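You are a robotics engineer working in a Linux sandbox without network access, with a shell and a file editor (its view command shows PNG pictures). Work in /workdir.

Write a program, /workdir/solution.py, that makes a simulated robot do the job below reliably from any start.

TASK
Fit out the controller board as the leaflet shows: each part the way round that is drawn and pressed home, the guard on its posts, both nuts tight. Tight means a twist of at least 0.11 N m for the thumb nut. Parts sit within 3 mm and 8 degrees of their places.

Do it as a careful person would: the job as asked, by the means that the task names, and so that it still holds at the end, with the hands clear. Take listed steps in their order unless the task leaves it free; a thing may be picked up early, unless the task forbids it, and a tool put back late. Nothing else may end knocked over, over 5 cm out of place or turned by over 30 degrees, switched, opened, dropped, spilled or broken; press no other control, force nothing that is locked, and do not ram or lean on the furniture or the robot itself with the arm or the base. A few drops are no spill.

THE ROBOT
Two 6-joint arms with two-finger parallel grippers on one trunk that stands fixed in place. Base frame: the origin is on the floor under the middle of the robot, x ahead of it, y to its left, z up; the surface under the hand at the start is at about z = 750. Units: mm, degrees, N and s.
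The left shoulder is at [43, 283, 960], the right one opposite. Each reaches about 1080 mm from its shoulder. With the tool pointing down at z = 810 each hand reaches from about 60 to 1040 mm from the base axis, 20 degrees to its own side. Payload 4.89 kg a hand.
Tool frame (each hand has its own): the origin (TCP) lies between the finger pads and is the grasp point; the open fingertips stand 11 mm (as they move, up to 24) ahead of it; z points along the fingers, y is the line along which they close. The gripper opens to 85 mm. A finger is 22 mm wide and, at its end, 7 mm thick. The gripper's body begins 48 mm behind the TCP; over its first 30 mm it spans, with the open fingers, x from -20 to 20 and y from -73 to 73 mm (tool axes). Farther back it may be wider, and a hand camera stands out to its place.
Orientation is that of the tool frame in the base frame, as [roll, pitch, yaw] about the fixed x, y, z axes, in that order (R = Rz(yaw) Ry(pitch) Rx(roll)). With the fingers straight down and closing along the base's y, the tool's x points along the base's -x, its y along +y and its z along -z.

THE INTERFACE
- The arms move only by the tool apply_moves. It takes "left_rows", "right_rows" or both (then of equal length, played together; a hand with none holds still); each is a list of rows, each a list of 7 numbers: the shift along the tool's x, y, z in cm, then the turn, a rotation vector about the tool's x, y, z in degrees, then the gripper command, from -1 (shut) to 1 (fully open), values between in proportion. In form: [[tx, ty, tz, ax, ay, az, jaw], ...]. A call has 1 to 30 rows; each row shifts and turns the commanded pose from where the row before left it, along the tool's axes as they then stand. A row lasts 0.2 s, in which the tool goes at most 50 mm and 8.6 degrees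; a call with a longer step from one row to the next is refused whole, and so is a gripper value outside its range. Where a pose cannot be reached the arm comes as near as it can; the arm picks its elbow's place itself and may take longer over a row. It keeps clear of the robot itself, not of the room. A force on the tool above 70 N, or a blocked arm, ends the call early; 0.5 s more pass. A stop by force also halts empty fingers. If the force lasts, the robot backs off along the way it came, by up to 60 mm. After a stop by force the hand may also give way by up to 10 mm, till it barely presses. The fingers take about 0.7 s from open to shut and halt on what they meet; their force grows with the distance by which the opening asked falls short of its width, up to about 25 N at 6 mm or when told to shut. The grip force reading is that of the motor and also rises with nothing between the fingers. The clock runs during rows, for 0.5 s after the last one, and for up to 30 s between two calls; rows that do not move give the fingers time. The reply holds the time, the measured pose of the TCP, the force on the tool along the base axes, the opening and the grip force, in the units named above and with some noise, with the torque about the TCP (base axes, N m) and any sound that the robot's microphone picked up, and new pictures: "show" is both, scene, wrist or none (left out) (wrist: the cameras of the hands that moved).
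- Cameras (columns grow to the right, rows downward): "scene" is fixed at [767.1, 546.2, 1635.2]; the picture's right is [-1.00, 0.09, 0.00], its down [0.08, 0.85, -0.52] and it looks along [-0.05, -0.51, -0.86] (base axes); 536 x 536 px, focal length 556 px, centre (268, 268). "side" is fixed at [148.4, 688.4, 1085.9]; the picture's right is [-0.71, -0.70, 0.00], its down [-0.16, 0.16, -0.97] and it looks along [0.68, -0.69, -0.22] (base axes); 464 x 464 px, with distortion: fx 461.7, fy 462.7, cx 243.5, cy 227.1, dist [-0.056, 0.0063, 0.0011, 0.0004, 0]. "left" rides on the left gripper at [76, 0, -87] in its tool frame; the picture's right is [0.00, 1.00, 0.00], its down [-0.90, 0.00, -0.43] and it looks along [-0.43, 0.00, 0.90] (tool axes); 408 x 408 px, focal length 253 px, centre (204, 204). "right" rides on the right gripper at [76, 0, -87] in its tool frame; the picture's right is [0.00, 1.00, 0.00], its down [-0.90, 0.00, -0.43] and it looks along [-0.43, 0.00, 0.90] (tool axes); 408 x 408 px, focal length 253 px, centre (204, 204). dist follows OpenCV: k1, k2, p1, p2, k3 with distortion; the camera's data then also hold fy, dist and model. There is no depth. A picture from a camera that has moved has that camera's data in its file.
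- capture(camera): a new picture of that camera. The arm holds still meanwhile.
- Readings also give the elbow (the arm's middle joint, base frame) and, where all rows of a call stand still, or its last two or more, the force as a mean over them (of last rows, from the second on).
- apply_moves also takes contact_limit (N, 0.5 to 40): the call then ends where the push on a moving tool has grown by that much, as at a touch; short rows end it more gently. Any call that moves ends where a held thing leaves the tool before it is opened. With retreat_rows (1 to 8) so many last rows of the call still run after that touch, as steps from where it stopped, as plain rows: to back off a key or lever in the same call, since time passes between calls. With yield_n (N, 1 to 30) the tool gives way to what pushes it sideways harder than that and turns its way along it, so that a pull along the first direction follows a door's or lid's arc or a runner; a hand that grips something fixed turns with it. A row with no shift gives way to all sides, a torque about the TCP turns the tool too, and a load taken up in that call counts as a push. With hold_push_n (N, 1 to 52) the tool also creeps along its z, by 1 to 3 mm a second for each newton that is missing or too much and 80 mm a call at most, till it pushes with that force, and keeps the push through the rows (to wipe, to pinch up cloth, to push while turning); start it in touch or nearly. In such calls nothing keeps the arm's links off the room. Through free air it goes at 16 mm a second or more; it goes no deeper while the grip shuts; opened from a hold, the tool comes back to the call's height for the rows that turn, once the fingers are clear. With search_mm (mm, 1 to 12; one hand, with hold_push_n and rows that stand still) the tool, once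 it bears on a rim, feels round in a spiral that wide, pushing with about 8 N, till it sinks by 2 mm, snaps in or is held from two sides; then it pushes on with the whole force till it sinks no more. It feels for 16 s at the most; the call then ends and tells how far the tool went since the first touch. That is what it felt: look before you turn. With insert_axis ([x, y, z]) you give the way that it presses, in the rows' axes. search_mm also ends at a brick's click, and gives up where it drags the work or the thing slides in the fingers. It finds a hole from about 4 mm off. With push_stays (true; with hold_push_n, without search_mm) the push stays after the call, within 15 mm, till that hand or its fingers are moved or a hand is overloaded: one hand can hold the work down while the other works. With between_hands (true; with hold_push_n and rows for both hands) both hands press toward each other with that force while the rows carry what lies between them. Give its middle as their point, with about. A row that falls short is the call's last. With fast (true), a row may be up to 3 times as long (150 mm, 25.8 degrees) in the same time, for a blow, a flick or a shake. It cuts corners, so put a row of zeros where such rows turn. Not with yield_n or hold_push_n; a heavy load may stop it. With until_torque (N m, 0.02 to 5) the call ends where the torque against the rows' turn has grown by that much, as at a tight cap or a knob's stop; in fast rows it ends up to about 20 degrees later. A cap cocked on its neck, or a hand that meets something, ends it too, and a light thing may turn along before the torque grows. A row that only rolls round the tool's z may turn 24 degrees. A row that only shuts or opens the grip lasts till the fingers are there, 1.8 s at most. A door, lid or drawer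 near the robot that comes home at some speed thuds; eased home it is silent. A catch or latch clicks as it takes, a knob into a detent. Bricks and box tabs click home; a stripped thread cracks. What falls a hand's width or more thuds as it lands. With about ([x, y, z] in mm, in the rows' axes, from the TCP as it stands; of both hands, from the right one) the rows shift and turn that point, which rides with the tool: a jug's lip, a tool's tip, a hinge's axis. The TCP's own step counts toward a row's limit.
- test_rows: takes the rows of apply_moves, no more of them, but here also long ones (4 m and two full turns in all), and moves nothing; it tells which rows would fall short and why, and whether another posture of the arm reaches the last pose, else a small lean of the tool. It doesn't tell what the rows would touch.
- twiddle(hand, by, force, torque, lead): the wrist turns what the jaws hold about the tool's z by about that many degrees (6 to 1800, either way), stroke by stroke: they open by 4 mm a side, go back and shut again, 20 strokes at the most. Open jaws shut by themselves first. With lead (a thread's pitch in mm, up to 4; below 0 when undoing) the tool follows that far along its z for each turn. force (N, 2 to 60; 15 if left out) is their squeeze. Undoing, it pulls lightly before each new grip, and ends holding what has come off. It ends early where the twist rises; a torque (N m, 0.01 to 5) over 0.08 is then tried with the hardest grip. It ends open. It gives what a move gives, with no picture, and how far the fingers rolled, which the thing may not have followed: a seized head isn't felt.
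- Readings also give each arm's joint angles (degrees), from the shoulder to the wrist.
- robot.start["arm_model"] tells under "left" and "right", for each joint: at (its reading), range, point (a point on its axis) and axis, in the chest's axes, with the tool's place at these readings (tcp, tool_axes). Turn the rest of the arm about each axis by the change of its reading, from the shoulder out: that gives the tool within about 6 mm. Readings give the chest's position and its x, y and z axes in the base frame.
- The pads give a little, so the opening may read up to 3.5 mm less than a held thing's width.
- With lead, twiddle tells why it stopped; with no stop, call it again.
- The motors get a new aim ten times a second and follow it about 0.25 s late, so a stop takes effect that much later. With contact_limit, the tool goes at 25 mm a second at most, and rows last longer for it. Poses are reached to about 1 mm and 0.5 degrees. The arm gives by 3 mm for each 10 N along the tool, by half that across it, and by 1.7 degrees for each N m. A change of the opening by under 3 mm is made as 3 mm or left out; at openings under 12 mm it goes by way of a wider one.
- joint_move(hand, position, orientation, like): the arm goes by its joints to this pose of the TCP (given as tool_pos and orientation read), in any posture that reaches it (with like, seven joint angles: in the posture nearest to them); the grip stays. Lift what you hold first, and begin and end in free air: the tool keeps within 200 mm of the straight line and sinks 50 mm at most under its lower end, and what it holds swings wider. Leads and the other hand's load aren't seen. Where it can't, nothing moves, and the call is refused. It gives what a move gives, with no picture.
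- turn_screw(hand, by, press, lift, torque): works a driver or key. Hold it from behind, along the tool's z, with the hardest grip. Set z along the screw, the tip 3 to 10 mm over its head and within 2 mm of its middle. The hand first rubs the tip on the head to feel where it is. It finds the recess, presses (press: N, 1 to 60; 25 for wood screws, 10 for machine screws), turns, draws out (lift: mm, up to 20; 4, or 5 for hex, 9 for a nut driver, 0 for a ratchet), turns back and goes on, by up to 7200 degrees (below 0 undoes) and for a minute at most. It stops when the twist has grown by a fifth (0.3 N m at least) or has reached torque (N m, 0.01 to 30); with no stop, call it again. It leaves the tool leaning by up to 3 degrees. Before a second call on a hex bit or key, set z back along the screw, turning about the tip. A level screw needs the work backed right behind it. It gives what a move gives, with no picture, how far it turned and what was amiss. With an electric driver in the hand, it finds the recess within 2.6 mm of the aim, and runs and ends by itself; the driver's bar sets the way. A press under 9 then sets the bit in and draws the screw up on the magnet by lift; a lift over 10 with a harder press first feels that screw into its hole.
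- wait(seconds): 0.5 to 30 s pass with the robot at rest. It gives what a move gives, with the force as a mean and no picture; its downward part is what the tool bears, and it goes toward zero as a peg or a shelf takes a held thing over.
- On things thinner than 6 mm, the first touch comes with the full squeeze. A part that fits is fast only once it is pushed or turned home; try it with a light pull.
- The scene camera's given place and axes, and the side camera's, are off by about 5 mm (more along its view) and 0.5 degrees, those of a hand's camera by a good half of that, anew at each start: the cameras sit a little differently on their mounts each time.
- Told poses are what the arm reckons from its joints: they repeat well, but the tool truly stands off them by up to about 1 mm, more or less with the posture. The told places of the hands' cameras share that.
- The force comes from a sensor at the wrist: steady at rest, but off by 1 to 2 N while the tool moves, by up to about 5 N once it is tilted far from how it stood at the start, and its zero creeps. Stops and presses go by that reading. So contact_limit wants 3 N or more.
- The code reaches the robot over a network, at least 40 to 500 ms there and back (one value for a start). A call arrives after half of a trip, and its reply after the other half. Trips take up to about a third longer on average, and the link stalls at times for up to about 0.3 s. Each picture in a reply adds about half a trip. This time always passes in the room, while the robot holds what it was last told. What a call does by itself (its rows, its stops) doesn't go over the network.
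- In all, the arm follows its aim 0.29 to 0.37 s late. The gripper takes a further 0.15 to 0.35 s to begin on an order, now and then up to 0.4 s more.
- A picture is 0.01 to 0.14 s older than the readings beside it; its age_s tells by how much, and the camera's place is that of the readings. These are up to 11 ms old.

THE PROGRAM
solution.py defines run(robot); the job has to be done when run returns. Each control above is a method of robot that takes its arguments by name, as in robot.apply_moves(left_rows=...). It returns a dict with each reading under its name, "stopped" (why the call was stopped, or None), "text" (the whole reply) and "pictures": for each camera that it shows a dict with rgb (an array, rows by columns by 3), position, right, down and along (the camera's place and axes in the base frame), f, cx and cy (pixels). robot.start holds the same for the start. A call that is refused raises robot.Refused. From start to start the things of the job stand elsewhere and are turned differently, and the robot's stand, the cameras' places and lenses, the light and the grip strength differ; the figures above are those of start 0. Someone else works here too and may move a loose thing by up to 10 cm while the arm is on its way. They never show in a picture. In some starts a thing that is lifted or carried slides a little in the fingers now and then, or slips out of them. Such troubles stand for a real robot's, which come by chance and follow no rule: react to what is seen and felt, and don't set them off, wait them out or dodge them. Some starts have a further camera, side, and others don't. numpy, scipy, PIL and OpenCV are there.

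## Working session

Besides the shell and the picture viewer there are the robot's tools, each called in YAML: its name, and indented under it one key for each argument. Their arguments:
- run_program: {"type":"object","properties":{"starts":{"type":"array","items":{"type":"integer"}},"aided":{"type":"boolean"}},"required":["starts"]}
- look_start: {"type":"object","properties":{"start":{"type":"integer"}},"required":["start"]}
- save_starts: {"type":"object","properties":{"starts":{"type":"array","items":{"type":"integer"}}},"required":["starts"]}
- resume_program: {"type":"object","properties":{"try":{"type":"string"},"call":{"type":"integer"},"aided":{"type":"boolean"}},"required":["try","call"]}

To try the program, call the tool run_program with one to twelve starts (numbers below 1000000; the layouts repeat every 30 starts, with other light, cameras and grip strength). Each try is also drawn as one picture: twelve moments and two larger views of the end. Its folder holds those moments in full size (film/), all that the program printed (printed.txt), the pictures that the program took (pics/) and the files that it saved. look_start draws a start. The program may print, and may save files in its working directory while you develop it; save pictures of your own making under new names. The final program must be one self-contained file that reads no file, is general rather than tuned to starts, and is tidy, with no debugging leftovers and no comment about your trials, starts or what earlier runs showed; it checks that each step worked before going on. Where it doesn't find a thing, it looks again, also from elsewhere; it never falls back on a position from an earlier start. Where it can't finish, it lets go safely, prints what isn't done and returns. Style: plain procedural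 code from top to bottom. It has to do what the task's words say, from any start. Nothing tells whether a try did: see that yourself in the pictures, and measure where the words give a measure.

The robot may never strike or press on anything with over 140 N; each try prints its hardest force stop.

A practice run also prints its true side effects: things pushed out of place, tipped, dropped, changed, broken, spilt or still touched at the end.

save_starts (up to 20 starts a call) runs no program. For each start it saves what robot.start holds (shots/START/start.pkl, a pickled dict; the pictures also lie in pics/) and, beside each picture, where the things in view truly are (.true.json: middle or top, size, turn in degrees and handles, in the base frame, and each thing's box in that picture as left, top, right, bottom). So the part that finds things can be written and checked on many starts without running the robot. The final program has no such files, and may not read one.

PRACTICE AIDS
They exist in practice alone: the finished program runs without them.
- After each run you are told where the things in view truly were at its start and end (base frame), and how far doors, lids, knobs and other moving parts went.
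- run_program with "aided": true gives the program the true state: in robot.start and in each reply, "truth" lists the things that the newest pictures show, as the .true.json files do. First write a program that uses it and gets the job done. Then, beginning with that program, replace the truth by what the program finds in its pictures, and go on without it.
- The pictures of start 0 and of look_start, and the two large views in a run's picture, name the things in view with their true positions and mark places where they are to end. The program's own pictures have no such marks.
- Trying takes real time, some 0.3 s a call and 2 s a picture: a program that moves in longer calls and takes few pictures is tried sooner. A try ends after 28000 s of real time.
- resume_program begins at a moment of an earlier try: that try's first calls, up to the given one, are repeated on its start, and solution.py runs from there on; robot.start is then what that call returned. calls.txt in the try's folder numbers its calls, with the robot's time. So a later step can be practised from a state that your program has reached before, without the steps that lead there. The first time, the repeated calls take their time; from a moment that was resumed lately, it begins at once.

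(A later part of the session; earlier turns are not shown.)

View /workdir/pics/a.png

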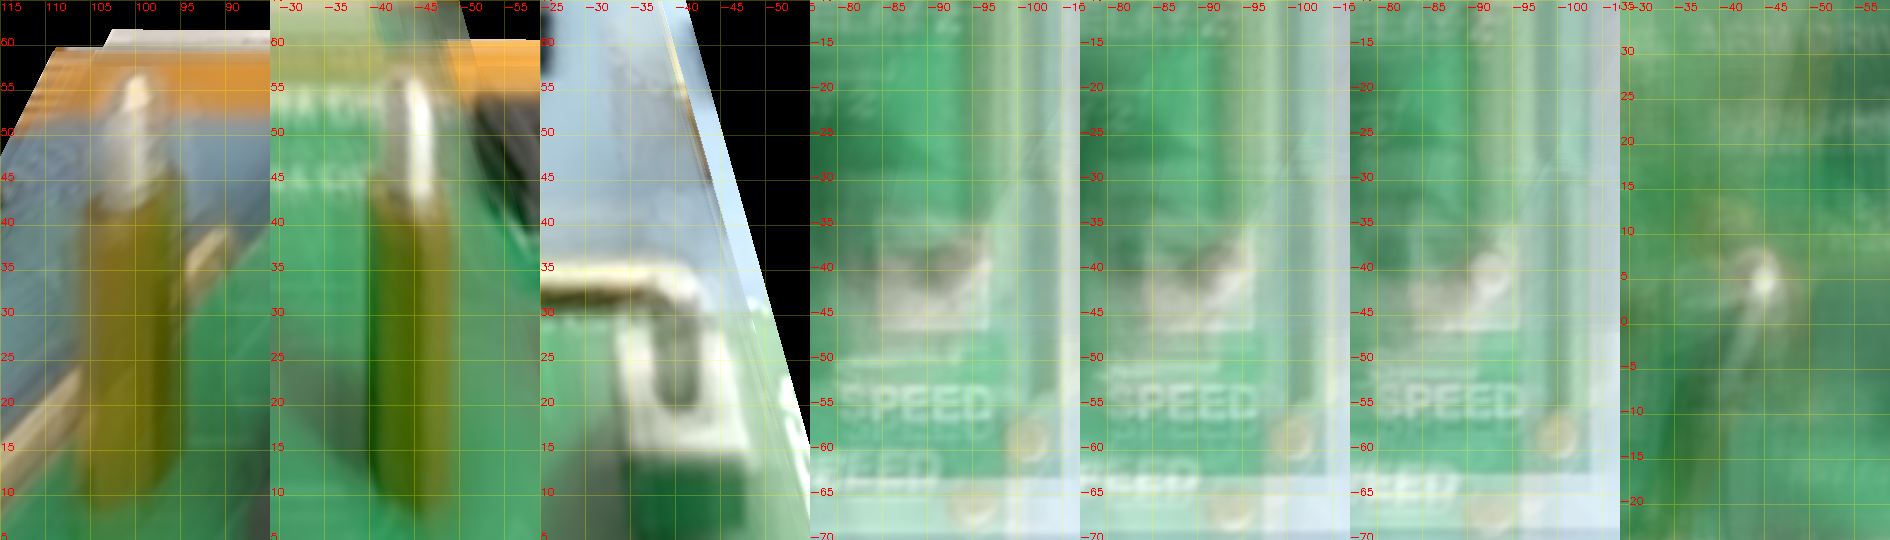

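```bash
cd /workdir; ls; ls dev runs; cat dev/geo.py
```

```text
dev
pics
runs
shots
solution.py
start0
dev:
avg.py
ba.py
base.py
collect.py
crops.py
fitkit.py
geo.py
kit0.py
mont.py
mounts007.pkl
ortho.py
vis0.py

runs:
003_start1
004_start0
005_start0
006_start13
006_start19
006_start5
006_start9
007_start11
007_start19
007_start24
007_start28
007_start3
007_start5
import time, pickle
from types import SimpleNamespace
import cv2
import numpy as np
from scipy.spatial.transform import Rotation

HANDS = ("left", "right")
SIDE = {"left": 1, "right": -1}
OTHER = {"left": "right", "right": "left"}
EX, EY, EZ = np.eye(3)
DOWN = np.diag([-1.0, 1.0, -1.0])
S = SimpleNamespace()

def unit(v):
    v = np.asarray(v, float)
    return v / np.linalg.norm(v)

def spin(vector):
    return cv2.Rodrigues(np.asarray(vector, float))[0]

def turn(axis, degrees):
    return spin(unit(axis) * np.radians(degrees))

def rotvec(R):
    return Rotation.from_matrix(R).as_rotvec()

def angle(a, b):
    return np.degrees(np.arccos(np.clip(unit(a) @ unit(b), -1, 1)))

def axes(z, x):
    z = unit(z)
    x = unit(x - z * (np.asarray(x) @ z))
    return np.column_stack([x, np.cross(z, x), z])

def pose(p=(0, 0, 0), R=np.eye(3)):
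    T = np.eye(4)
    T[:3, :3], T[:3, 3] = R, p
    return T

def inv(T):
    return pose(-T[:3, :3].T @ T[:3, 3], T[:3, :3].T)

def carry(T, points):
    return np.asarray(points) @ T[:3, :3].T + T[:3, 3]

def shifted(T, d):
    return pose(T[:3, 3] + d, T[:3, :3])

def joints(hand, T):
    mirror = np.array([1.0, SIDE[hand], 1.0])
    z, x = T[:3, 2] * mirror, T[:3, 0] * mirror
    wrist = T[:3, 3] * mirror - 242 * z - (60, 420, 960)
    radius = np.hypot(wrist[0], wrist[1])
    if radius < 250:
        return None
    yaw = np.arctan2(wrist[1], wrist[0]) + np.arcsin(134 / radius)
    out = np.array([np.cos(yaw), np.sin(yaw), 0])
    across = np.array([-out[1], out[0], 0])
    link = np.array([-z[2] * across[1], z[2] * across[0], z[0] * across[1] - z[1] * across[0]])
    sine = np.linalg.norm(link)
    if sine < 1e-3:
        return None
    link /= sine
    fore = wrist - 100 * link
    u, v = fore @ out, fore[2]
    bend = (u * u + v * v - 425**2 - 392**2) / (2 * 425 * 392)
    if abs(bend) >= 1:
        return None
    elbow = np.arccos(bend)
    shoulder = np.arctan2(u, v) - np.arctan2(392 * np.sin(elbow), 425 + 392 * bend)
    pitch = (np.degrees(shoulder + elbow - np.arctan2(-link[2], link @ out)) + 76) % 360 - 76
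    roll = np.arctan2(np.cross(link, x) @ z, -link @ x)
    q = np.degrees([-yaw, shoulder, elbow, 0, np.arctan2(sine, -z @ across), roll])
    q[3] = pitch
    return q

def reachable(hand, T, elbow=14):
    q = joints(hand, T)
    return q is not None and q[2] > elbow and q[1] < 105 and -55 < q[3] < 255 and 18 < q[4] < 162 and abs(q[5]) < 171

def tip(width):
    return np.sqrt(57.15**2 - (width / 2 - 5.5) ** 2) - 33.0

def blocks(spans, T=np.eye(4)):
    """Boxes given as (x0, x1, y0, y1, z0, z1) in the frame T, as rows of middle, half size and axes."""
    s = np.array(spans, float).reshape(-1, 3, 2)
    return np.hstack([carry(T, s.mean(2)), np.abs(s[:, :, 1] - s[:, :, 0]) / 2, np.tile(T[:3, :3].ravel(), (len(s), 1))])

def hand_spans(width, narrow=None):
    t, w = tip(width), width / 2
    n = w if narrow is None else narrow / 2
    lead = max(t, tip(2 * n))
    spans = []
    for s in (1, -1):
        spans += [(-11, 11, s * n, s * (w + 7), t - 37, lead), (-8, 8, s * (n + 6), s * (w + 13), t - 42, lead - 6),
                  (-19, 19, s * n, s * (w + 32), t - 58, lead - 37)]
    reach = min(w + 55, 76)
    return spans + [(-20, 20, -reach, reach, -100, max(t - 58, -48)), (-42, 42, -44, 44, -290, -100),
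                    (38, 100, -24, 24, -128, -83), (-59, -35, -24, 24, -123, -83)]

def gaps(A, B, far=25.0):
    """Lower bounds of the distances between all boxes of A and all of B (below 0: they overlap)."""
    d = B[None, :, :3] - A[:, None, :3]
    RA, RB = A[:, 6:].reshape(-1, 3, 3), B[:, 6:].reshape(-1, 3, 3)
    ea, eb = np.einsum("nij,nj->ni", np.abs(RA), A[:, 3:6]), np.einsum("nij,nj->ni", np.abs(RB), B[:, 3:6])
    out = (np.abs(d) - ea[:, None] - eb[None]).max(2)
    i, j = np.nonzero(out < far)
    if len(i):
        a, b = RA[i].transpose(0, 2, 1), RB[j].transpose(0, 2, 1)
        mixed = np.cross(a[:, :, None], b[:, None]).reshape(-1, 9, 3)
        size = np.linalg.norm(mixed, axis=2, keepdims=True)
        tests = np.concatenate([a, b, np.where(size > 1e-3, mixed / np.maximum(size, 1e-3), a[:, :1])], 1)
        reach = (np.abs(tests @ RA[i]) * A[i, None, 3:6]).sum(2) + (np.abs(tests @ RB[j]) * B[j, None, 3:6]).sum(2)
        out[i, j] = np.maximum(out[i, j], (np.abs(tests @ d[i, j][:, :, None])[:, :, 0] - reach).max(1))
    return out

def line(hand, A, B, step=45.0, swing=8.0):
    """Poses from A (left out) to B: straight, with the wrist rolling the way that its range allows."""
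    qa, qb = joints(hand, A), joints(hand, B)
    tilt = angle(A[:3, 2], B[:3, 2])
    pivot = np.cross(A[:3, 2], B[:3, 2])
    pivot = unit(pivot) if tilt > 1e-3 else EZ
    twist = np.degrees(rotvec((turn(pivot, tilt) @ A[:3, :3]).T @ B[:3, :3])[2])
    if qa is not None and qb is not None:
        wanted = -SIDE[hand] * (qb[5] - qa[5])
        twist += 360 * round((wanted - twist) / 360)
    count = max(1, int(np.ceil(max(np.linalg.norm(B[:3, 3] - A[:3, 3]) / step, np.hypot(tilt, twist) / swing))))
    return [pose(A[:3, 3] + (B[:3, 3] - A[:3, 3]) * f, turn(pivot, tilt * f) @ A[:3, :3] @ turn(EZ, twist * f))
            for f in np.arange(1, count + 1) / count]

def read_pose(reply, hand):
    return pose(reply[hand + "_tool_pos"], Rotation.from_euler("xyz", reply[hand + "_orientation"], degrees=True).as_matrix())
```

```bash
cd /workdir; cat dev/collect.py; cat dev/vis0.py; cat dev/kit0.py
```

```text
def init(robot):
    S.robot=robot; S.last=robot.start; S.log=[]
    S.aim={h:read_pose(robot.start,h) for h in HANDS}; S.width={h:85. for h in HANDS}
def play(h, path, width=None, still=0, **kw):
    if width is not None: S.width[h]=width
    rows=[];T=S.aim[h]
    for U in list(path)+[path[-1] if len(path) else T]*still:
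        D=inv(T)@U; rows.append([float(x) for x in (*D[:3,3]/10,*np.degrees(rotvec(D[:3,:3])),S.width[h]/42.5-1)]);T=U
    for i in range(0,len(rows),30):
        k=dict(kw)
        if i+30<len(rows): k.pop('show',None)
        S.last=S.robot.apply_moves(**{h+'_rows':rows[i:i+30]},**k)
        if S.last['stopped']:
            print('stopped',S.last['stopped']);S.aim[h]=read_pose(S.last,h);return S.last
    S.aim[h]=T
    if np.linalg.norm(read_pose(S.last,h)[:3,3]-T[:3,3])>3: print('off',read_pose(S.last,h)[:3,3]-T[:3,3]);S.aim[h]=read_pose(S.last,h)
    return S.last
def log(h,tag):
    p=dict(S.last['pictures'][h]);p.update(tag=tag,hand=h,tool=read_pose(S.last,h),width=S.last[h+'_width'],truth=S.last.get('truth'));S.log.append(p)
def route(h,B,obs,m=8):
    A=S.aim[h]
    for z in (0,820,860,900,950):
        a=shifted(A,EZ*max(0,z-A[2,3]));b=shifted(B,EZ*max(0,z-B[2,3]))
        fine=line(h,A,a,10)+line(h,a,b,15)+line(h,b,B,10)
        if all(reachable(h,T,8) and gaps(blocks(hand_spans(S.width[h]),T),obs).min()>m for T in fine):
            return line(h,A,a)+line(h,a,b)+line(h,b,B)
def world(robot):
    T=robot.start['truth']
    g=np.array([t for t in T if t['name']=='driver guard'][0]['centre'])
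    K=pose([g[0]+5,g[1]+275,754])
    obs=np.vstack([blocks([(-200,600,-600,900,-50,0),(-100,80,-330,330,0,16),(-78,78,-122,122,0,26),(0,14,92,106,0,58),(0,14,-58,-44,0,58),(100,300,-600,-300,0,60)],K),
        blocks([(0,200,-280,170,-10,330)],K@pose([85,0,0],turn(EY,19)))]+[blocks([(-18,18,-18,18,-10,18)],pose(t['centre'])) for t in T])
    S.log.append({'truth':T,'start':robot.start['pictures'],'K':K})
    return T,K,obs
MOUNT = pose([76, 0, -87], np.column_stack([EY, -EX, EZ])) @ pose(R=turn(EX, -25.43))
MATERIALS = "mat table black plug pcb purple navy red blue orange yellow brass metal white wood pins slot pad".split()
M = {name: i for i, name in enumerate(MATERIALS)}

def solid(items, spacing=1.5):
    """A model made of boxes (x0, x1, y0, y1, z0, z1, material) and upright cylinders (the same, then "round")."""
    spans = np.array([item[:6] for item in items], float).reshape(-1, 3, 2)
    shape = SimpleNamespace(lo=spans.min(2), hi=spans.max(2), material=np.array([M[item[6]] for item in items]),
                            round=np.array([len(item) > 7 for item in items]))
    shape.middle = (shape.lo.min(0) + shape.hi.max(0)) / 2
    shape.radius = np.linalg.norm(shape.hi.max(0) - shape.lo.min(0)) / 2
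    points, tangents, owners = [], [], []
    for k, (lo, hi) in enumerate(zip(shape.lo, shape.hi)):
        if shape.material[k] == M["pins"]:
            continue
        if shape.round[k]:
            r = (hi[0] - lo[0]) / 2
            a = np.linspace(0, 2 * np.pi, max(8, int(2 * np.pi * r / spacing)), endpoint=False)
            ring = np.column_stack([np.cos(a), np.sin(a), 0 * a])
            for z in (lo[2], hi[2]):
                points.append(ring * r + [*(lo[:2] + hi[:2]) / 2, z])
                tangents.append(np.cross(EZ, ring))
        else:
            for a in range(3):
                count = min(int((hi[a] - lo[a]) / spacing), 40)
                for u in (lo, hi):
                    for v in (lo, hi):
                        p = np.empty((count, 3))
                        p[:, a] = lo[a] + (np.arange(count) + 1) / (count + 1) * (hi[a] - lo[a])
                        p[:, a - 1], p[:, a - 2] = u[a - 1], v[a - 2]
                        points.append(p)
                        tangents.append(np.tile(np.eye(3)[a], (count, 1)))
        owners += [k] * (sum(map(len, points)) - len(owners))
    shape.points, shape.tangents, shape.owners = np.vstack(points), np.vstack(tangents), np.array(owners)
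    return shape

def cast(shape, T, origin, rays):
    """Depth, material and face of the first hit of each ray on a model that stands at T (inf, -1, -1: none)."""
    o, d = carry(inv(T), origin), rays @ T[:3, :3]
    depth, material, face = np.full(len(d), np.inf), np.full(len(d), -1), np.full(len(d), -1)
    if not len(d):
        return depth, material, face
    mean = unit(d.mean(0))
    cone = np.arccos(np.clip((d @ mean / np.linalg.norm(d, axis=1)).min(), -1, 1))
    to = (shape.lo + shape.hi) / 2 - o
    far = np.linalg.norm(to, axis=1)
    size = np.linalg.norm(shape.hi - shape.lo, axis=1) / 2 / far
    near = np.nonzero((size > 0.99) | (np.arccos(np.clip(to @ mean / far, -1, 1)) < cone + np.arcsin(np.minimum(size, 1))))[0]
    if not len(near):
        return depth, material, face
    step = (1 / np.where(np.abs(d) < 1e-9, 1e-9, d)).T.astype(np.float32)[:, None, :]
    a = (shape.lo[near] - o).T.astype(np.float32)[:, :, None] * step
    b = (shape.hi[near] - o).T.astype(np.float32)[:, :, None] * step
    enter, leave = np.minimum(a, b), np.maximum(a, b)
    for i in np.nonzero(shape.round[near])[0]:
        c, r = to[near[i], :2], (shape.hi[near[i], 0] - shape.lo[near[i], 0]) / 2
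        flat = (d[:, :2] ** 2).sum(1) + 1e-12
        mid = d[:, :2] @ c / flat
        half = mid**2 - (c @ c - r * r) / flat
        half = np.where(half > 0, np.sqrt(np.abs(half)), -1)
        enter[:2, i], leave[:2, i] = mid - half, mid + half
    t = enter.max(0)
    t[(t > leave.min(0)) | (t < 0)] = np.inf
    first, each = t.argmin(0), np.arange(len(d))
    depth = t[first, each]
    hit = np.isfinite(depth)
    return depth, np.where(hit, shape.material[near][first], -1), np.where(hit, enter[:, first, each].argmax(0), -1)

def cast_all(scene, origin, rays):
    depth, material, face = np.full(len(rays), np.inf), np.full(len(rays), -1), np.full(len(rays), -1)
    for shape, T in scene:
        t, m, f = cast(shape, T, origin, rays)
        nearer = t < depth
        depth, material, face = np.minimum(t, depth), np.where(nearer, m, material), np.where(nearer, f, face)
    return depth, material, face

def fingers(width):
    t, w = tip(width), width / 2
    items = []
    for s in (1, -1):
        items += [(-11, 11, s * w, s * (w + 6.4), t - 37.5, t, "pad"), (-8, 8, s * (w + 6.4), s * (w + 13), t - 42, t - 6, "pad"),
                  (-20, 20, s * (w - 2), s * (w + 33), t - 75, t - 37, "pad")]
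    return solid(items + [(-20, 20, -76, 76, -100, -48, "pad")])

def make_view(rgb, f, hand, tool, width):
    view = SimpleNamespace(rgb=rgb, f=f, hand=hand, tool=tool, width=width, size=rgb.shape[0], front=[(fingers(width), tool)])
    image = cv2.GaussianBlur(rgb.astype(np.float32), (0, 0), 0.6)
    level = cv2.GaussianBlur(image.max(2), (0, 0), 3)[:, :, None] + 25
    view.gx, view.gy = cv2.Scharr(image, -1, 1, 0) / 32 / level, cv2.Scharr(image, -1, 0, 1) / 32 / level
    return view

def camera(view):
    return view.tool @ S.mount[view.hand]

def project(view, points):
    p = carry(inv(camera(view)), points)
    return p[..., :2] / np.maximum(p[..., 2:], 1) * view.f + (view.size - 1) / 2

def rays_of(view, pixels):
    flat = (pixels - (view.size - 1) / 2) / view.f
    return np.column_stack([flat, np.ones(len(flat))]) @ camera(view)[:3, :3].T

def outline(view, shape, T, front, behind=()):
    """The model's edges that show in a picture: points and tangents in its frame, and the materials on their two sides."""
    eye = camera(view)[:3, 3]
    o = carry(inv(T), eye)
    points, tangents, owners = [shape.points], [shape.tangents], [shape.owners]
    for k in np.nonzero(shape.round)[0]:
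        lo, hi = shape.lo[k], shape.hi[k]
        c, r = (lo + hi) / 2 * (1, 1, 0), (hi[0] - lo[0]) / 2
        away = o * (1, 1, 0) - c
        if np.linalg.norm(away) > 1.2 * r:
            z = np.arange(lo[2] + 1, hi[2] - 0.5, 1.5)[:, None] * EZ
            for s in (1, -1):
                points.append(c + r * spin(EZ * s * np.arccos(r / np.linalg.norm(away))) @ unit(away) + z)
                tangents.append(np.tile(EZ, (len(z), 1)))
                owners.append(np.full(len(z), k))
    points, tangents, owners = np.vstack(points), np.vstack(tangents), np.concatenate(owners)
    world = carry(T, points)
    uv, depth = project(view, world), (world - eye) @ camera(view)[:3, 2]
    along = project(view, carry(T, points + tangents)) - uv
    length = np.linalg.norm(along, axis=1)
    keep = np.nonzero((depth > 25) & (uv.min(1) > 3) & (uv.max(1) < view.size - 4) & (length * depth > 0.3 * view.f))[0]
    keep = keep[cast(shape, T, eye, rays_of(view, uv[keep]))[0] > depth[keep] - 0.3]
    normal = along[keep] @ [[0, 1], [-1, 0]] / length[keep, None]
    count, depth = len(keep), depth[keep]
    beside = rays_of(view, np.vstack([uv[keep] - normal, uv[keep] + normal]))
    _, material, face = cast_all([(shape, T), *behind], eye, beside)
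    wide = rays_of(view, np.vstack([uv[keep] - 3 * normal, uv[keep] + 3 * normal]))
    hidden = cast_all(front, eye, wide)[0].reshape(2, count).min(0) < depth - 1 if count else np.zeros(0, bool)
    material, face = material.reshape(2, count).T, face.reshape(2, count).T
    good = ~hidden & ((material[:, 0] != material[:, 1]) | (face[:, 0] != face[:, 1]))
    return SimpleNamespace(points=points[keep][good], tangents=tangents[keep][good], owners=owners[keep][good], sides=material[good])

def seek(view, edges, T, reach):
    """For each edge point: its place, how its offset (px) changes with the place, the offset to the picture's edge, a weight."""
    C = camera(view)
    world = carry(T, edges.points)
    uv = project(view, world)
    along = project(view, carry(T, edges.points + edges.tangents)) - uv
    normal = along @ [[0, 1], [-1, 0]] / np.linalg.norm(along, axis=1, keepdims=True)
    steps = np.arange(-np.ceil(reach) - 2, np.ceil(reach) + 3)
    grid = (uv[:, None] + steps[None, :, None] * normal[:, None]).astype(np.float32)
    gx, gy = cv2.remap(view.gx, grid, None, cv2.INTER_LINEAR), cv2.remap(view.gy, grid, None, cv2.INTER_LINEAR)
    nx, ny = normal.T.astype(np.float32)[:, :, None, None]
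    across = np.sqrt(((gx * nx + gy * ny) ** 2).sum(2))
    sharp = np.maximum(across - 0.7 * np.sqrt(((gy * nx - gx * ny) ** 2).sum(2)) - 0.008, 0)[:, 2:-2]
    peak = (across[:, 2:-2] >= across[:, 1:-3]) & (across[:, 2:-2] > across[:, 3:-1])
    worth = peak * sharp / (sharp + 0.04)
    if hasattr(view, "colour"):
        cell = np.clip(np.rint(grid).astype(int), 0, view.size - 1)
        colour = view.colour[cell[:, :, 1], cell[:, :, 0]]
        worth *= LIKELY[colour[:, :-4], edges.sides[:, :1]] * LIKELY[colour[:, 4:], edges.sides[:, 1:]]
    best = (worth * np.exp(-0.5 * (steps[2:-2] / reach * 1.5) ** 2)).argmax(1)
    each = np.arange(len(uv))
    a, b, c = (across[each, best + k] for k in (1, 2, 3))
    offset = steps[best + 2] + np.clip(0.5 * (a - c) / np.minimum(a - 2 * b + c, -1e-6), -0.5, 0.5)
    local = carry(inv(C), world)
    slope = np.column_stack([normal, -(normal * local[:, :2]).sum(1) / local[:, 2]]) * view.f / local[:, 2:]
    return world, slope @ C[:3, :3].T, offset, worth[each, best]

def nudged(T, centre, step):
    """T moved by step[:3] and turned about centre by step[3:] (base axes)."""
    R = spin(step[3:])
    return pose(centre + step[:3] - R @ centre, R) @ T
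def box(x,y,dx,dy,z0,z1,m,*r): return [x-dx/2,x+dx/2,y-dy/2,y+dy/2,z0,z1,m,*r]
PT=12.6
KIT={'mat':box(-20,0,200,646,-4,0,'mat'),'plate':box(0,0,146,236,0,4,'metal'),'pcb':box(0,0,130,220,PT-1.6,PT,'pcb')}
for i,y in enumerate((68,28,-12)):
    KIT['out%d'%i]=box(50,y,14.4,22.4,PT,PT+9,'plug');KIT['drv%d'%i]=box(6,y,25.2,20,PT,PT+9,'black')
KIT.update(rel1=box(46,-85,17.4,25,PT,PT+9,'black'),rel2=box(5,-85,17.4,25,PT,PT+9,'black'),proc=box(-40,72,22,43.2,PT,PT+9,'black'),disp=box(-40,12,16,31,PT,PT+9,'black'),
  f1=box(-40,-28,22,9,PT,PT+9,'black'),f2=box(-40,-55,22,9,PT,PT+9,'black'),pot=box(-40,-92,13,13,PT,PT+7.5,'metal'),shaft=box(-40,-92,6,6,PT+7.5,PT+17,'metal','round'))
for i,y in enumerate((100,-44)):
    KIT['post%d'%i]=box(6,y,7.5,7.5,PT,PT+31,'brass','round');KIT['stud%d'%i]=box(6,y,5,5,PT+31,PT+42,'metal','round')
for i,(x,y) in enumerate(((-60,-105),(-60,105),(60,-105),(60,105))): KIT['scr%d'%i]=box(x,y,5.4,5.4,PT,PT+1,'brass','round')
H=[(44,285,18,26),(44,230,18,26),(44,175,18,26),(-16,285,29,24),(-16,230,24,29),(-16,175,29,24),(-78,270,20,34.5),(-78,190,47,26),(42,-175,21,29),(-18,-175,29,21),(-80,-175,26,12.8),(-80,-230,26,12.8)]
for i,h in enumerate(H): KIT['h%d'%i]=box(*h,0,10.6,'black')
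for i,h in enumerate(((40,-275,6,60),(-50,-275,6,60))): KIT['rest%d'%i]=box(*h,0,12,'wood')
for i,h in enumerate(((-76,0,4,142),(76,0,4,142),(0,121,88,4),(0,-121,88,4))): KIT['rail%d'%i]=box(*h,0,8,'wood')
```

```bash
cd /workdir; cat dev/fitkit.py; cat dev/mont.py; cat dev/avg.py; cat solution.py | tail -120
```

```text
exec(open('dev/geo.py').read());exec(open('dev/vis0.py').read());exec(open('dev/kit0.py').read())
import sys;sys.path.insert(0,'dev')
from mont import *
np.set_printoptions(precision=2,suppress=True,linewidth=200)
def draw(view,shape,T,s=3,front=None):
    im=cv2.resize(view.rgb,None,fx=s,fy=s,interpolation=cv2.INTER_CUBIC)
    e=outline(view,shape,T,view.front if front is None else front)
    for u,v in (project(view,carry(T,e.points))+.5)*s: cv2.circle(im,(int(u),int(v)),1,(255,0,255),-1)
    return im
def param_jac(shape,e,T,g):
    J=np.zeros((len(g),len(shape.lo)*6));gl=g@T[:3,:3];n=np.arange(len(g))
    lo,hi=shape.lo[e.owners],shape.hi[e.owners];f=(e.points-lo)/(hi-lo)
    for a in range(3):
        J[n,e.owners*6+2*a]=gl[:,a]*(1-f[:,a]);J[n,e.owners*6+2*a+1]=gl[:,a]*f[:,a]
    return J
if __name__=='__main__':
    S.mount={};V={};K={}
    for s in (3,5,11,19,24,28):
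        L=pickle.load(open(f'runs/007_start{s}/log.pkl','rb'))
        for h in HANDS:
            S.mount[s,h]=MOUNT.copy();K[s,h]=L[0]['K'].copy()
            ps=[p for p in L[1:] if p['hand']==h]
            V[s,h]=[make_view(p['rgb'],p['f'],(s,h),p['tool'],p['width']) for p in [p for p in ps if p['tag']=='board']+[p for p in ps if p['tag']!='board'][::4]]
    K0={k:v.copy() for k,v in K.items()}
    names=list(KIT);NP=len(names)*6
    for it,reach in enumerate((9,7,6,5,5,4,4,3,3,2,2,2,1.5,1.5)):
        shape=solid([KIT[n] for n in names],3)
        A=np.zeros((NP+12*len(V),)*2);b=np.zeros(len(A));st=[]
        for i,(k,vs) in enumerate(V.items()):
            idx=np.r_[np.arange(NP),NP+12*i+np.arange(12)]
            for v in vs[:8] if it<4 else vs:
                e=outline(v,shape,K[k],v.front)
                if len(e.points)<5: continue
                P,g,r,w=seek(v,e,K[k],reach);w=w/(1+(r/(reach/3))**2)**2;C=camera(v)
                J=np.hstack([param_jac(shape,e,K[k],g)*(it>2),g,np.cross(P-K[k][:3,3],g),-g@C[:3,:3],-np.cross(P-C[:3,3],g)@C[:3,:3]])
                A[np.ix_(idx,idx)]+=J.T@(J*w[:,None]);b[idx]+=J.T@(w*r);st.append(abs(r[w>.01]))
            pr=np.r_[np.array([30,30,30,1e7,1e7,1e6])*(1 if it>2 else .01),np.array([.3,.3,.3,3e4,3e4,3e4])]
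            D=inv(MOUNT)@S.mount[k];cur=np.r_[K[k][:3,3]-K0[k][:3,3],rotvec(K[k][:3,:3]),D[:3,3],rotvec(D[:3,:3])]
            A[idx[NP:],idx[NP:]]+=pr;b[idx[NP:]]-=pr*cur
        A[np.arange(NP),np.arange(NP)]+=20
        x=np.linalg.solve(A,b)
        for j,n in enumerate(names):
            for a in range(6): KIT[n][a]+=x[j*6+a]
        for i,k in enumerate(V):
            y=x[NP+12*i:NP+12*i+12];K[k]=nudged(K[k],K[k][:3,3],y[:6]);S.mount[k]=S.mount[k]@pose(y[6:9],spin(y[9:]))
        print(it,np.median(np.concatenate(st)))
    for k in V:
        D=inv(MOUNT)@S.mount[k];print(k,K[k][:3,3]-K0[k][:3,3],np.degrees(rotvec(K[k][:3,:3])),D[:3,3],np.degrees(rotvec(D[:3,:3])))
    for n in names:
        a=np.array(KIT[n][:6]);print(n,np.array([(a[0]+a[1])/2,(a[2]+a[3])/2,a[1]-a[0],a[3]-a[2],a[4],a[5]]).round(1))
    pickle.dump((S.mount,K,KIT),open('dev/mounts007.pkl','wb'))
    mont([draw(V[k][j],shape,K[k],2)[:640] for k,j in (((28,'left'),1),((28,'left'),2),((11,'right'),3),((11,'right'),5))],2,'pics/a.png')
import sys,pickle,glob
import numpy as np
from PIL import Image
def mont(ims,cols,out,scale=1):
    ims=[Image.fromarray(np.ascontiguousarray(i)) if not isinstance(i,Image.Image) else i for i in ims]
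    ims=[i.resize((int(i.width*scale),int(i.height*scale)),Image.BICUBIC) for i in ims]
    w=max(i.width for i in ims);h=max(i.height for i in ims)
    W=Image.new('RGB',(w*cols,h*((len(ims)+cols-1)//cols)))
    for k,i in enumerate(ims): W.paste(i,(w*(k%cols),h*(k//cols)))
    W.save(out)
__name__='x'
exec(open('dev/fitkit.py').read())
import warnings;warnings.simplefilter('ignore')
S.mount,K,KIT=pickle.load(open('dev/mounts007.pkl','rb'))
VV=[]
for s in (3,5,11,19,24,28):
    for p in pickle.load(open(f'runs/007_start{s}/log.pkl','rb'))[1:]:
        if p['tag']=='board': VV.append(SimpleNamespace(rgb=p['rgb'],f=p['f'],hand=(s,p['hand']),tool=p['tool'],size=408))
def plane(O,A,B,ar,br,res,gam=.6,grid=10,sel=None):
    a=np.arange(ar[1],ar[0],-res);b=np.arange(br[1],br[0],-res)
    X=np.array(O)+a[:,None,None]*A+b[None,:,None]*B;acc=0;n=0
    for v in VV:
        if sel is not None and not sel(carry(inv(K[v.hand]),camera(v)[:3,3])): continue
        uv=project(v,carry(K[v.hand],X)).astype('f4');u,w=uv[...,0],uv[...,1]
        ok=((u>0)&(u<407)&(w>0)&((w<232)|((w<360)&(abs(u-204)<80))))[...,None]
        acc=acc+ok*(cv2.remap(v.rgb,uv,None,cv2.INTER_CUBIC)/255.)**gam;n=n+ok
    im=(255*np.clip((acc/np.maximum(n,1)-.12)*1.3,0,1)).astype('u1');o=im.copy()
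    for t in range(-400,400,grid):
        i=int(round((ar[1]-t)/res));j=int(round((br[1]-t)/res))
        cv2.line(o,(0,i),(9999,i),(255,255,0),1);cv2.line(o,(j,0),(j,9999),(255,255,0),1)
    im=cv2.addWeighted(im,.75,o,.25,0)
    for t in range(-400,400,grid):
        i=int(round((ar[1]-t)/res));j=int(round((br[1]-t)/res))
        cv2.putText(im,str(t),(0,i),0,.35,(255,0,0));cv2.putText(im,str(t),(j,10),0,.35,(255,0,0))
    return im
    q = np.degrees([-yaw, shoulder, elbow, 0, np.arctan2(sine, -z @ across), roll])
    q[3] = pitch
    return q

def reachable(hand, T, elbow=14):
    q = joints(hand, T)
    return q is not None and q[2] > elbow and q[1] < 105 and -55 < q[3] < 255 and 18 < q[4] < 162 and abs(q[5]) < 171

def tip(width):
    return np.sqrt(57.15**2 - (width / 2 - 5.5) ** 2) - 33.0

def blocks(spans, T=np.eye(4)):
    """Boxes given as (x0, x1, y0, y1, z0, z1) in the frame T, as rows of middle, half size and axes."""
    s = np.array(spans, float).reshape(-1, 3, 2)
    return np.hstack([carry(T, s.mean(2)), np.abs(s[:, :, 1] - s[:, :, 0]) / 2, np.tile(T[:3, :3].ravel(), (len(s), 1))])

def hand_spans(width, narrow=None):
    t, w = tip(width), width / 2
    n = w if narrow is None else narrow / 2
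    lead = max(t, tip(2 * n))
    spans = []
    for s in (1, -1):
        spans += [(-11, 11, s * n, s * (w + 7), t - 37, lead), (-8, 8, s * (n + 6), s * (w + 13), t - 42, lead - 6),
                  (-19, 19, s * n, s * (w + 32), t - 58, lead - 37)]
    reach = min(w + 55, 76)
    return spans + [(-20, 20, -reach, reach, -100, max(t - 58, -48)), (-42, 42, -44, 44, -290, -100),
                    (38, 100, -24, 24, -128, -83), (-59, -35, -24, 24, -123, -83)]

def gaps(A, B, far=25.0):
    """Lower bounds of the distances between all boxes of A and all of B (below 0: they overlap)."""
    d = B[None, :, :3] - A[:, None, :3]
    RA, RB = A[:, 6:].reshape(-1, 3, 3), B[:, 6:].reshape(-1, 3, 3)
    ea, eb = np.einsum("nij,nj->ni", np.abs(RA), A[:, 3:6]), np.einsum("nij,nj->ni", np.abs(RB), B[:, 3:6])
    out = (np.abs(d) - ea[:, None] - eb[None]).max(2)
    i, j = np.nonzero(out < far)
    if len(i):
        a, b = RA[i].transpose(0, 2, 1), RB[j].transpose(0, 2, 1)
        mixed = np.cross(a[:, :, None], b[:, None]).reshape(-1, 9, 3)
        size = np.linalg.norm(mixed, axis=2, keepdims=True)
        tests = np.concatenate([a, b, np.where(size > 1e-3, mixed / np.maximum(size, 1e-3), a[:, :1])], 1)
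        reach = (np.abs(tests @ RA[i]) * A[i, None, 3:6]).sum(2) + (np.abs(tests @ RB[j]) * B[j, None, 3:6]).sum(2)
        out[i, j] = np.maximum(out[i, j], (np.abs(tests @ d[i, j][:, :, None])[:, :, 0] - reach).max(1))
    return out

def line(hand, A, B, step=45.0, swing=8.0):
    """Poses from A (left out) to B: straight, with the wrist rolling the way that its range allows."""
    qa, qb = joints(hand, A), joints(hand, B)
    tilt = angle(A[:3, 2], B[:3, 2])
    pivot = np.cross(A[:3, 2], B[:3, 2])
    pivot = unit(pivot) if tilt > 1e-3 else EZ
    twist = np.degrees(rotvec((turn(pivot, tilt) @ A[:3, :3]).T @ B[:3, :3])[2])
    if qa is not None and qb is not None:
        wanted = -SIDE[hand] * (qb[5] - qa[5])
        twist += 360 * round((wanted - twist) / 360)
    count = max(1, int(np.ceil(max(np.linalg.norm(B[:3, 3] - A[:3, 3]) / step, np.hypot(tilt, twist) / swing))))
    return [pose(A[:3, 3] + (B[:3, 3] - A[:3, 3]) * f, turn(pivot, tilt * f) @ A[:3, :3] @ turn(EZ, twist * f))
            for f in np.arange(1, count + 1) / count]

def read_pose(reply, hand):
    return pose(reply[hand + "_tool_pos"], Rotation.from_euler("xyz", reply[hand + "_orientation"], degrees=True).as_matrix())
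def init(robot):
    S.robot=robot; S.last=robot.start; S.log=[]
    S.aim={h:read_pose(robot.start,h) for h in HANDS}; S.width={h:85. for h in HANDS}
def play(h, path, width=None, still=0, **kw):
    if width is not None: S.width[h]=width
    rows=[];T=S.aim[h]
    for U in list(path)+[path[-1] if len(path) else T]*still:
        D=inv(T)@U; rows.append([float(x) for x in (*D[:3,3]/10,*np.degrees(rotvec(D[:3,:3])),S.width[h]/42.5-1)]);T=U
    for i in range(0,len(rows),30):
        k=dict(kw)
        if i+30<len(rows): k.pop('show',None)
        S.last=S.robot.apply_moves(**{h+'_rows':rows[i:i+30]},**k)
        if S.last['stopped']:
            print('stopped',S.last['stopped']);S.aim[h]=read_pose(S.last,h);return S.last
    S.aim[h]=T
    if np.linalg.norm(read_pose(S.last,h)[:3,3]-T[:3,3])>3: print('off',read_pose(S.last,h)[:3,3]-T[:3,3]);S.aim[h]=read_pose(S.last,h)
    return S.last
def log(h,tag):
    p=dict(S.last['pictures'][h]);p.update(tag=tag,hand=h,tool=read_pose(S.last,h),width=S.last[h+'_width'],truth=S.last.get('truth'));S.log.append(p)
def route(h,B,obs,m=8):
    A=S.aim[h]
    for z in (0,820,860,900,950):
        a=shifted(A,EZ*max(0,z-A[2,3]));b=shifted(B,EZ*max(0,z-B[2,3]))
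        fine=line(h,A,a,10)+line(h,a,b,15)+line(h,b,B,10)
        if all(reachable(h,T,8) and gaps(blocks(hand_spans(S.width[h]),T),obs).min()>m for T in fine):
            return line(h,A,a)+line(h,a,b)+line(h,b,B)
def world(robot):
    T=robot.start['truth']
    g=np.array([t for t in T if t['name']=='driver guard'][0]['centre'])
    K=pose([g[0]+5,g[1]+275,754])
    obs=np.vstack([blocks([(-200,600,-600,900,-50,0),(-100,80,-330,330,0,16),(-78,78,-122,122,0,26),(0,14,92,106,0,58),(0,14,-58,-44,0,58),(100,300,-600,-300,0,60)],K),
        blocks([(0,200,-280,170,-10,330)],K@pose([85,0,0],turn(EY,19)))]+[blocks([(-18,18,-18,18,-10,18)],pose(t['centre'])) for t in T])
    S.log.append({'truth':T,'start':robot.start['pictures'],'K':K})
    return T,K,obs
def close_view(h,c,az,elev,dist,obs):
    d=turn(EZ,az)@np.array([np.cos(np.radians(elev)),0,-np.sin(np.radians(elev))])
    for dd in np.arange(dist,130,8):
        R=axes(d,turn(EZ,az)@-EX)@turn(EY,-4)
        B=pose(c-d*dd-R@[76,0,-87],R)
        if reachable(h,B) and gaps(blocks(hand_spans(85),B),obs).min()>9:
            p=route(h,B,obs)
            if p: return p
def run(robot):
    init(robot)
    T,K,obs=world(robot)
    for h in HANDS:
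        o=OTHER[h];s=SIDE[h]
        play(o,line(o,S.aim[o],pose([450,-s*450,1000],DOWN)))
        for yaw,dx,dy,tilt in ((0,-40,0,0),(0,30,60,0),(0,30,-60,0),(80,0,20,0),(-80,0,-20,0),(0,0,0,25),(140,0,40,0),(-140,0,-40,0)):
            B=pose(K[:3,3]+[dx,dy,85],turn(EZ,yaw)@turn(EY,-tilt)@DOWN)
            p=route(h,B,obs)
            if p: play(h,p,still=2,show='wrist');log(h,'board')
        for k,t in sorted(enumerate(T),key=lambda e:-e[1]['centre'][1]*s):
            c=np.array(t['centre'])
            if (c[1]-20)*s<0: continue
            for az,elev in ((-110,55),(-50,50),(0,72),(50,50),(110,55)):
                p=close_view(h,c,az,elev,55,obs)
                if p: play(h,p,still=2,show='wrist');log(h,k)
        play(h,route(h,pose([450,s*450,1000],DOWN),obs))
    pickle.dump(S.log,open('log.pkl','wb'))
```

```bash
cd /workdir; ls shots/0 shots/0/pics start0/pics; cat shots/0/pics/*scene*.true.json | head -c 3000
```

```text
shots/0:
pics
start.pkl

shots/0/pics:
000_left.json
000_left.png
000_left.true.json
000_right.json
000_right.png
000_right.true.json
000_scene.json
000_scene.png
000_scene.true.json
000_side.json
000_side.png
000_side.true.json

start0/pics:
000_left.json
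000_left.png
000_right.json
000_right.png
000_scene.json
000_scene.png
000_side.json
000_side.png
{"time_s": 0.0, "things": [{"name": "driver guard", "centre": [815.0, -175.0, 768.0], "size": [166.0, 30.0, 4.0], "yaw": 0.0, "tilt": 0, "foot_top_z": [766.0, 770.0], "box": [165, 171, 249, 189]}, {"name": "processor module", "centre": [714.0, 240.0, 761.0], "size": [45.0, 19.0, 14.0], "yaw": -64.0, "tilt": 0, "foot_top_z": [754.0, 768.0], "box": [266, 361, 290, 390]}, {"name": "display module", "centre": [700.0, 300.0, 760.0], "size": [28.0, 28.0, 15.0], "yaw": 61.0, "tilt": 33, "foot_top_z": [745.0, 776.0], "box": [282, 399, 301, 424]}, {"name": "driver module", "centre": [717.0, -29.0, 761.0], "size": [16.0, 21.0, 23.0], "yaw": 35.0, "tilt": 103, "foot_top_z": [751.0, 772.0], "box": [254, 231, 270, 245]}, {"name": "driver module", "centre": [751.0, 324.0, 761.0], "size": [16.0, 21.0, 23.0], "yaw": 137.0, "tilt": 103, "foot_top_z": [751.0, 772.0], "box": [250, 419, 268, 439]}, {"name": "driver module", "centre": [829.0, 372.0, 764.0], "size": [16.0, 21.0, 23.0], "yaw": 24.0, "tilt": 103, "foot_top_z": [751.0, 777.0], "box": [202, 456, 219, 473]}, {"name": "terminal plug", "centre": [885.0, 370.0, 760.0], "size": [20.0, 12.0, 23.0], "yaw": -6.0, "tilt": 90, "foot_top_z": [754.0, 766.0], "box": [166, 459, 181, 476]}, {"name": "terminal plug", "centre": [711.0, 345.0, 760.0], "size": [20.0, 12.0, 23.0], "yaw": -155.0, "tilt": 90, "foot_top_z": [754.0, 766.0], "box": [280, 432, 297, 451]}, {"name": "terminal plug", "centre": [767.0, 371.0, 760.0], "size": [20.0, 12.0, 23.0], "yaw": -121.0, "tilt": 90, "foot_top_z": [754.0, 766.0], "box": [243, 453, 262, 472]}, {"name": "red fuse", "centre": [886.0, -125.0, 757.0], "size": [6.0, 19.0, 19.0], "yaw": 28.0, "tilt": 90, "foot_top_z":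 [754.0, 759.0], "box": [166, 201, 178, 211]}, {"name": "blue fuse", "centre": [794.0, -126.0, 757.0], "size": [6.0, 19.0, 19.0], "yaw": 20.0, "tilt": 90, "foot_top_z": [754.0, 759.0], "box": [214, 197, 226, 207]}, {"name": "relay", "centre": [864.0, -45.0, 762.0], "size": [23.0, 16.0, 35.0], "yaw": -127.0, "tilt": 90, "foot_top_z": [754.0, 769.0], "box": [174, 229, 194, 247]}, {"name": "relay", "centre": [888.0, -229.0, 760.0], "size": [23.0, 16.0, 35.0], "yaw": 86.0, "tilt": 91, "foot_top_z": [750.0, 770.0], "box": [162, 159, 180, 171]}, {"name": "speed knob", "centre": [835.0, -130.0, 762.0], "size": [20.0, 20.0, 16.0], "yaw": 116.0, "tilt": 0, "foot_top_z": [754.0, 770.0], "box": [193, 194, 204, 207]}, {"name": "thumb nut", "centre": [809.0, 244.0, 760.0], "size": [20.0, 20.0, 12.0], "yaw": -47.0, "tilt": 0, "foot_top_z": [754.0, 766.0], "box": [214, 376, 226, 389]}, {"name": "thumb nut", "centre": [723.0, 156.0, 760.0], "size": [20.0, 20.0, 12.0], "yaw": -15.0, "tilt": 0, "foot_top_z": [754.0, 766.0], "box": [262, 323, 274, 335]}]}
```

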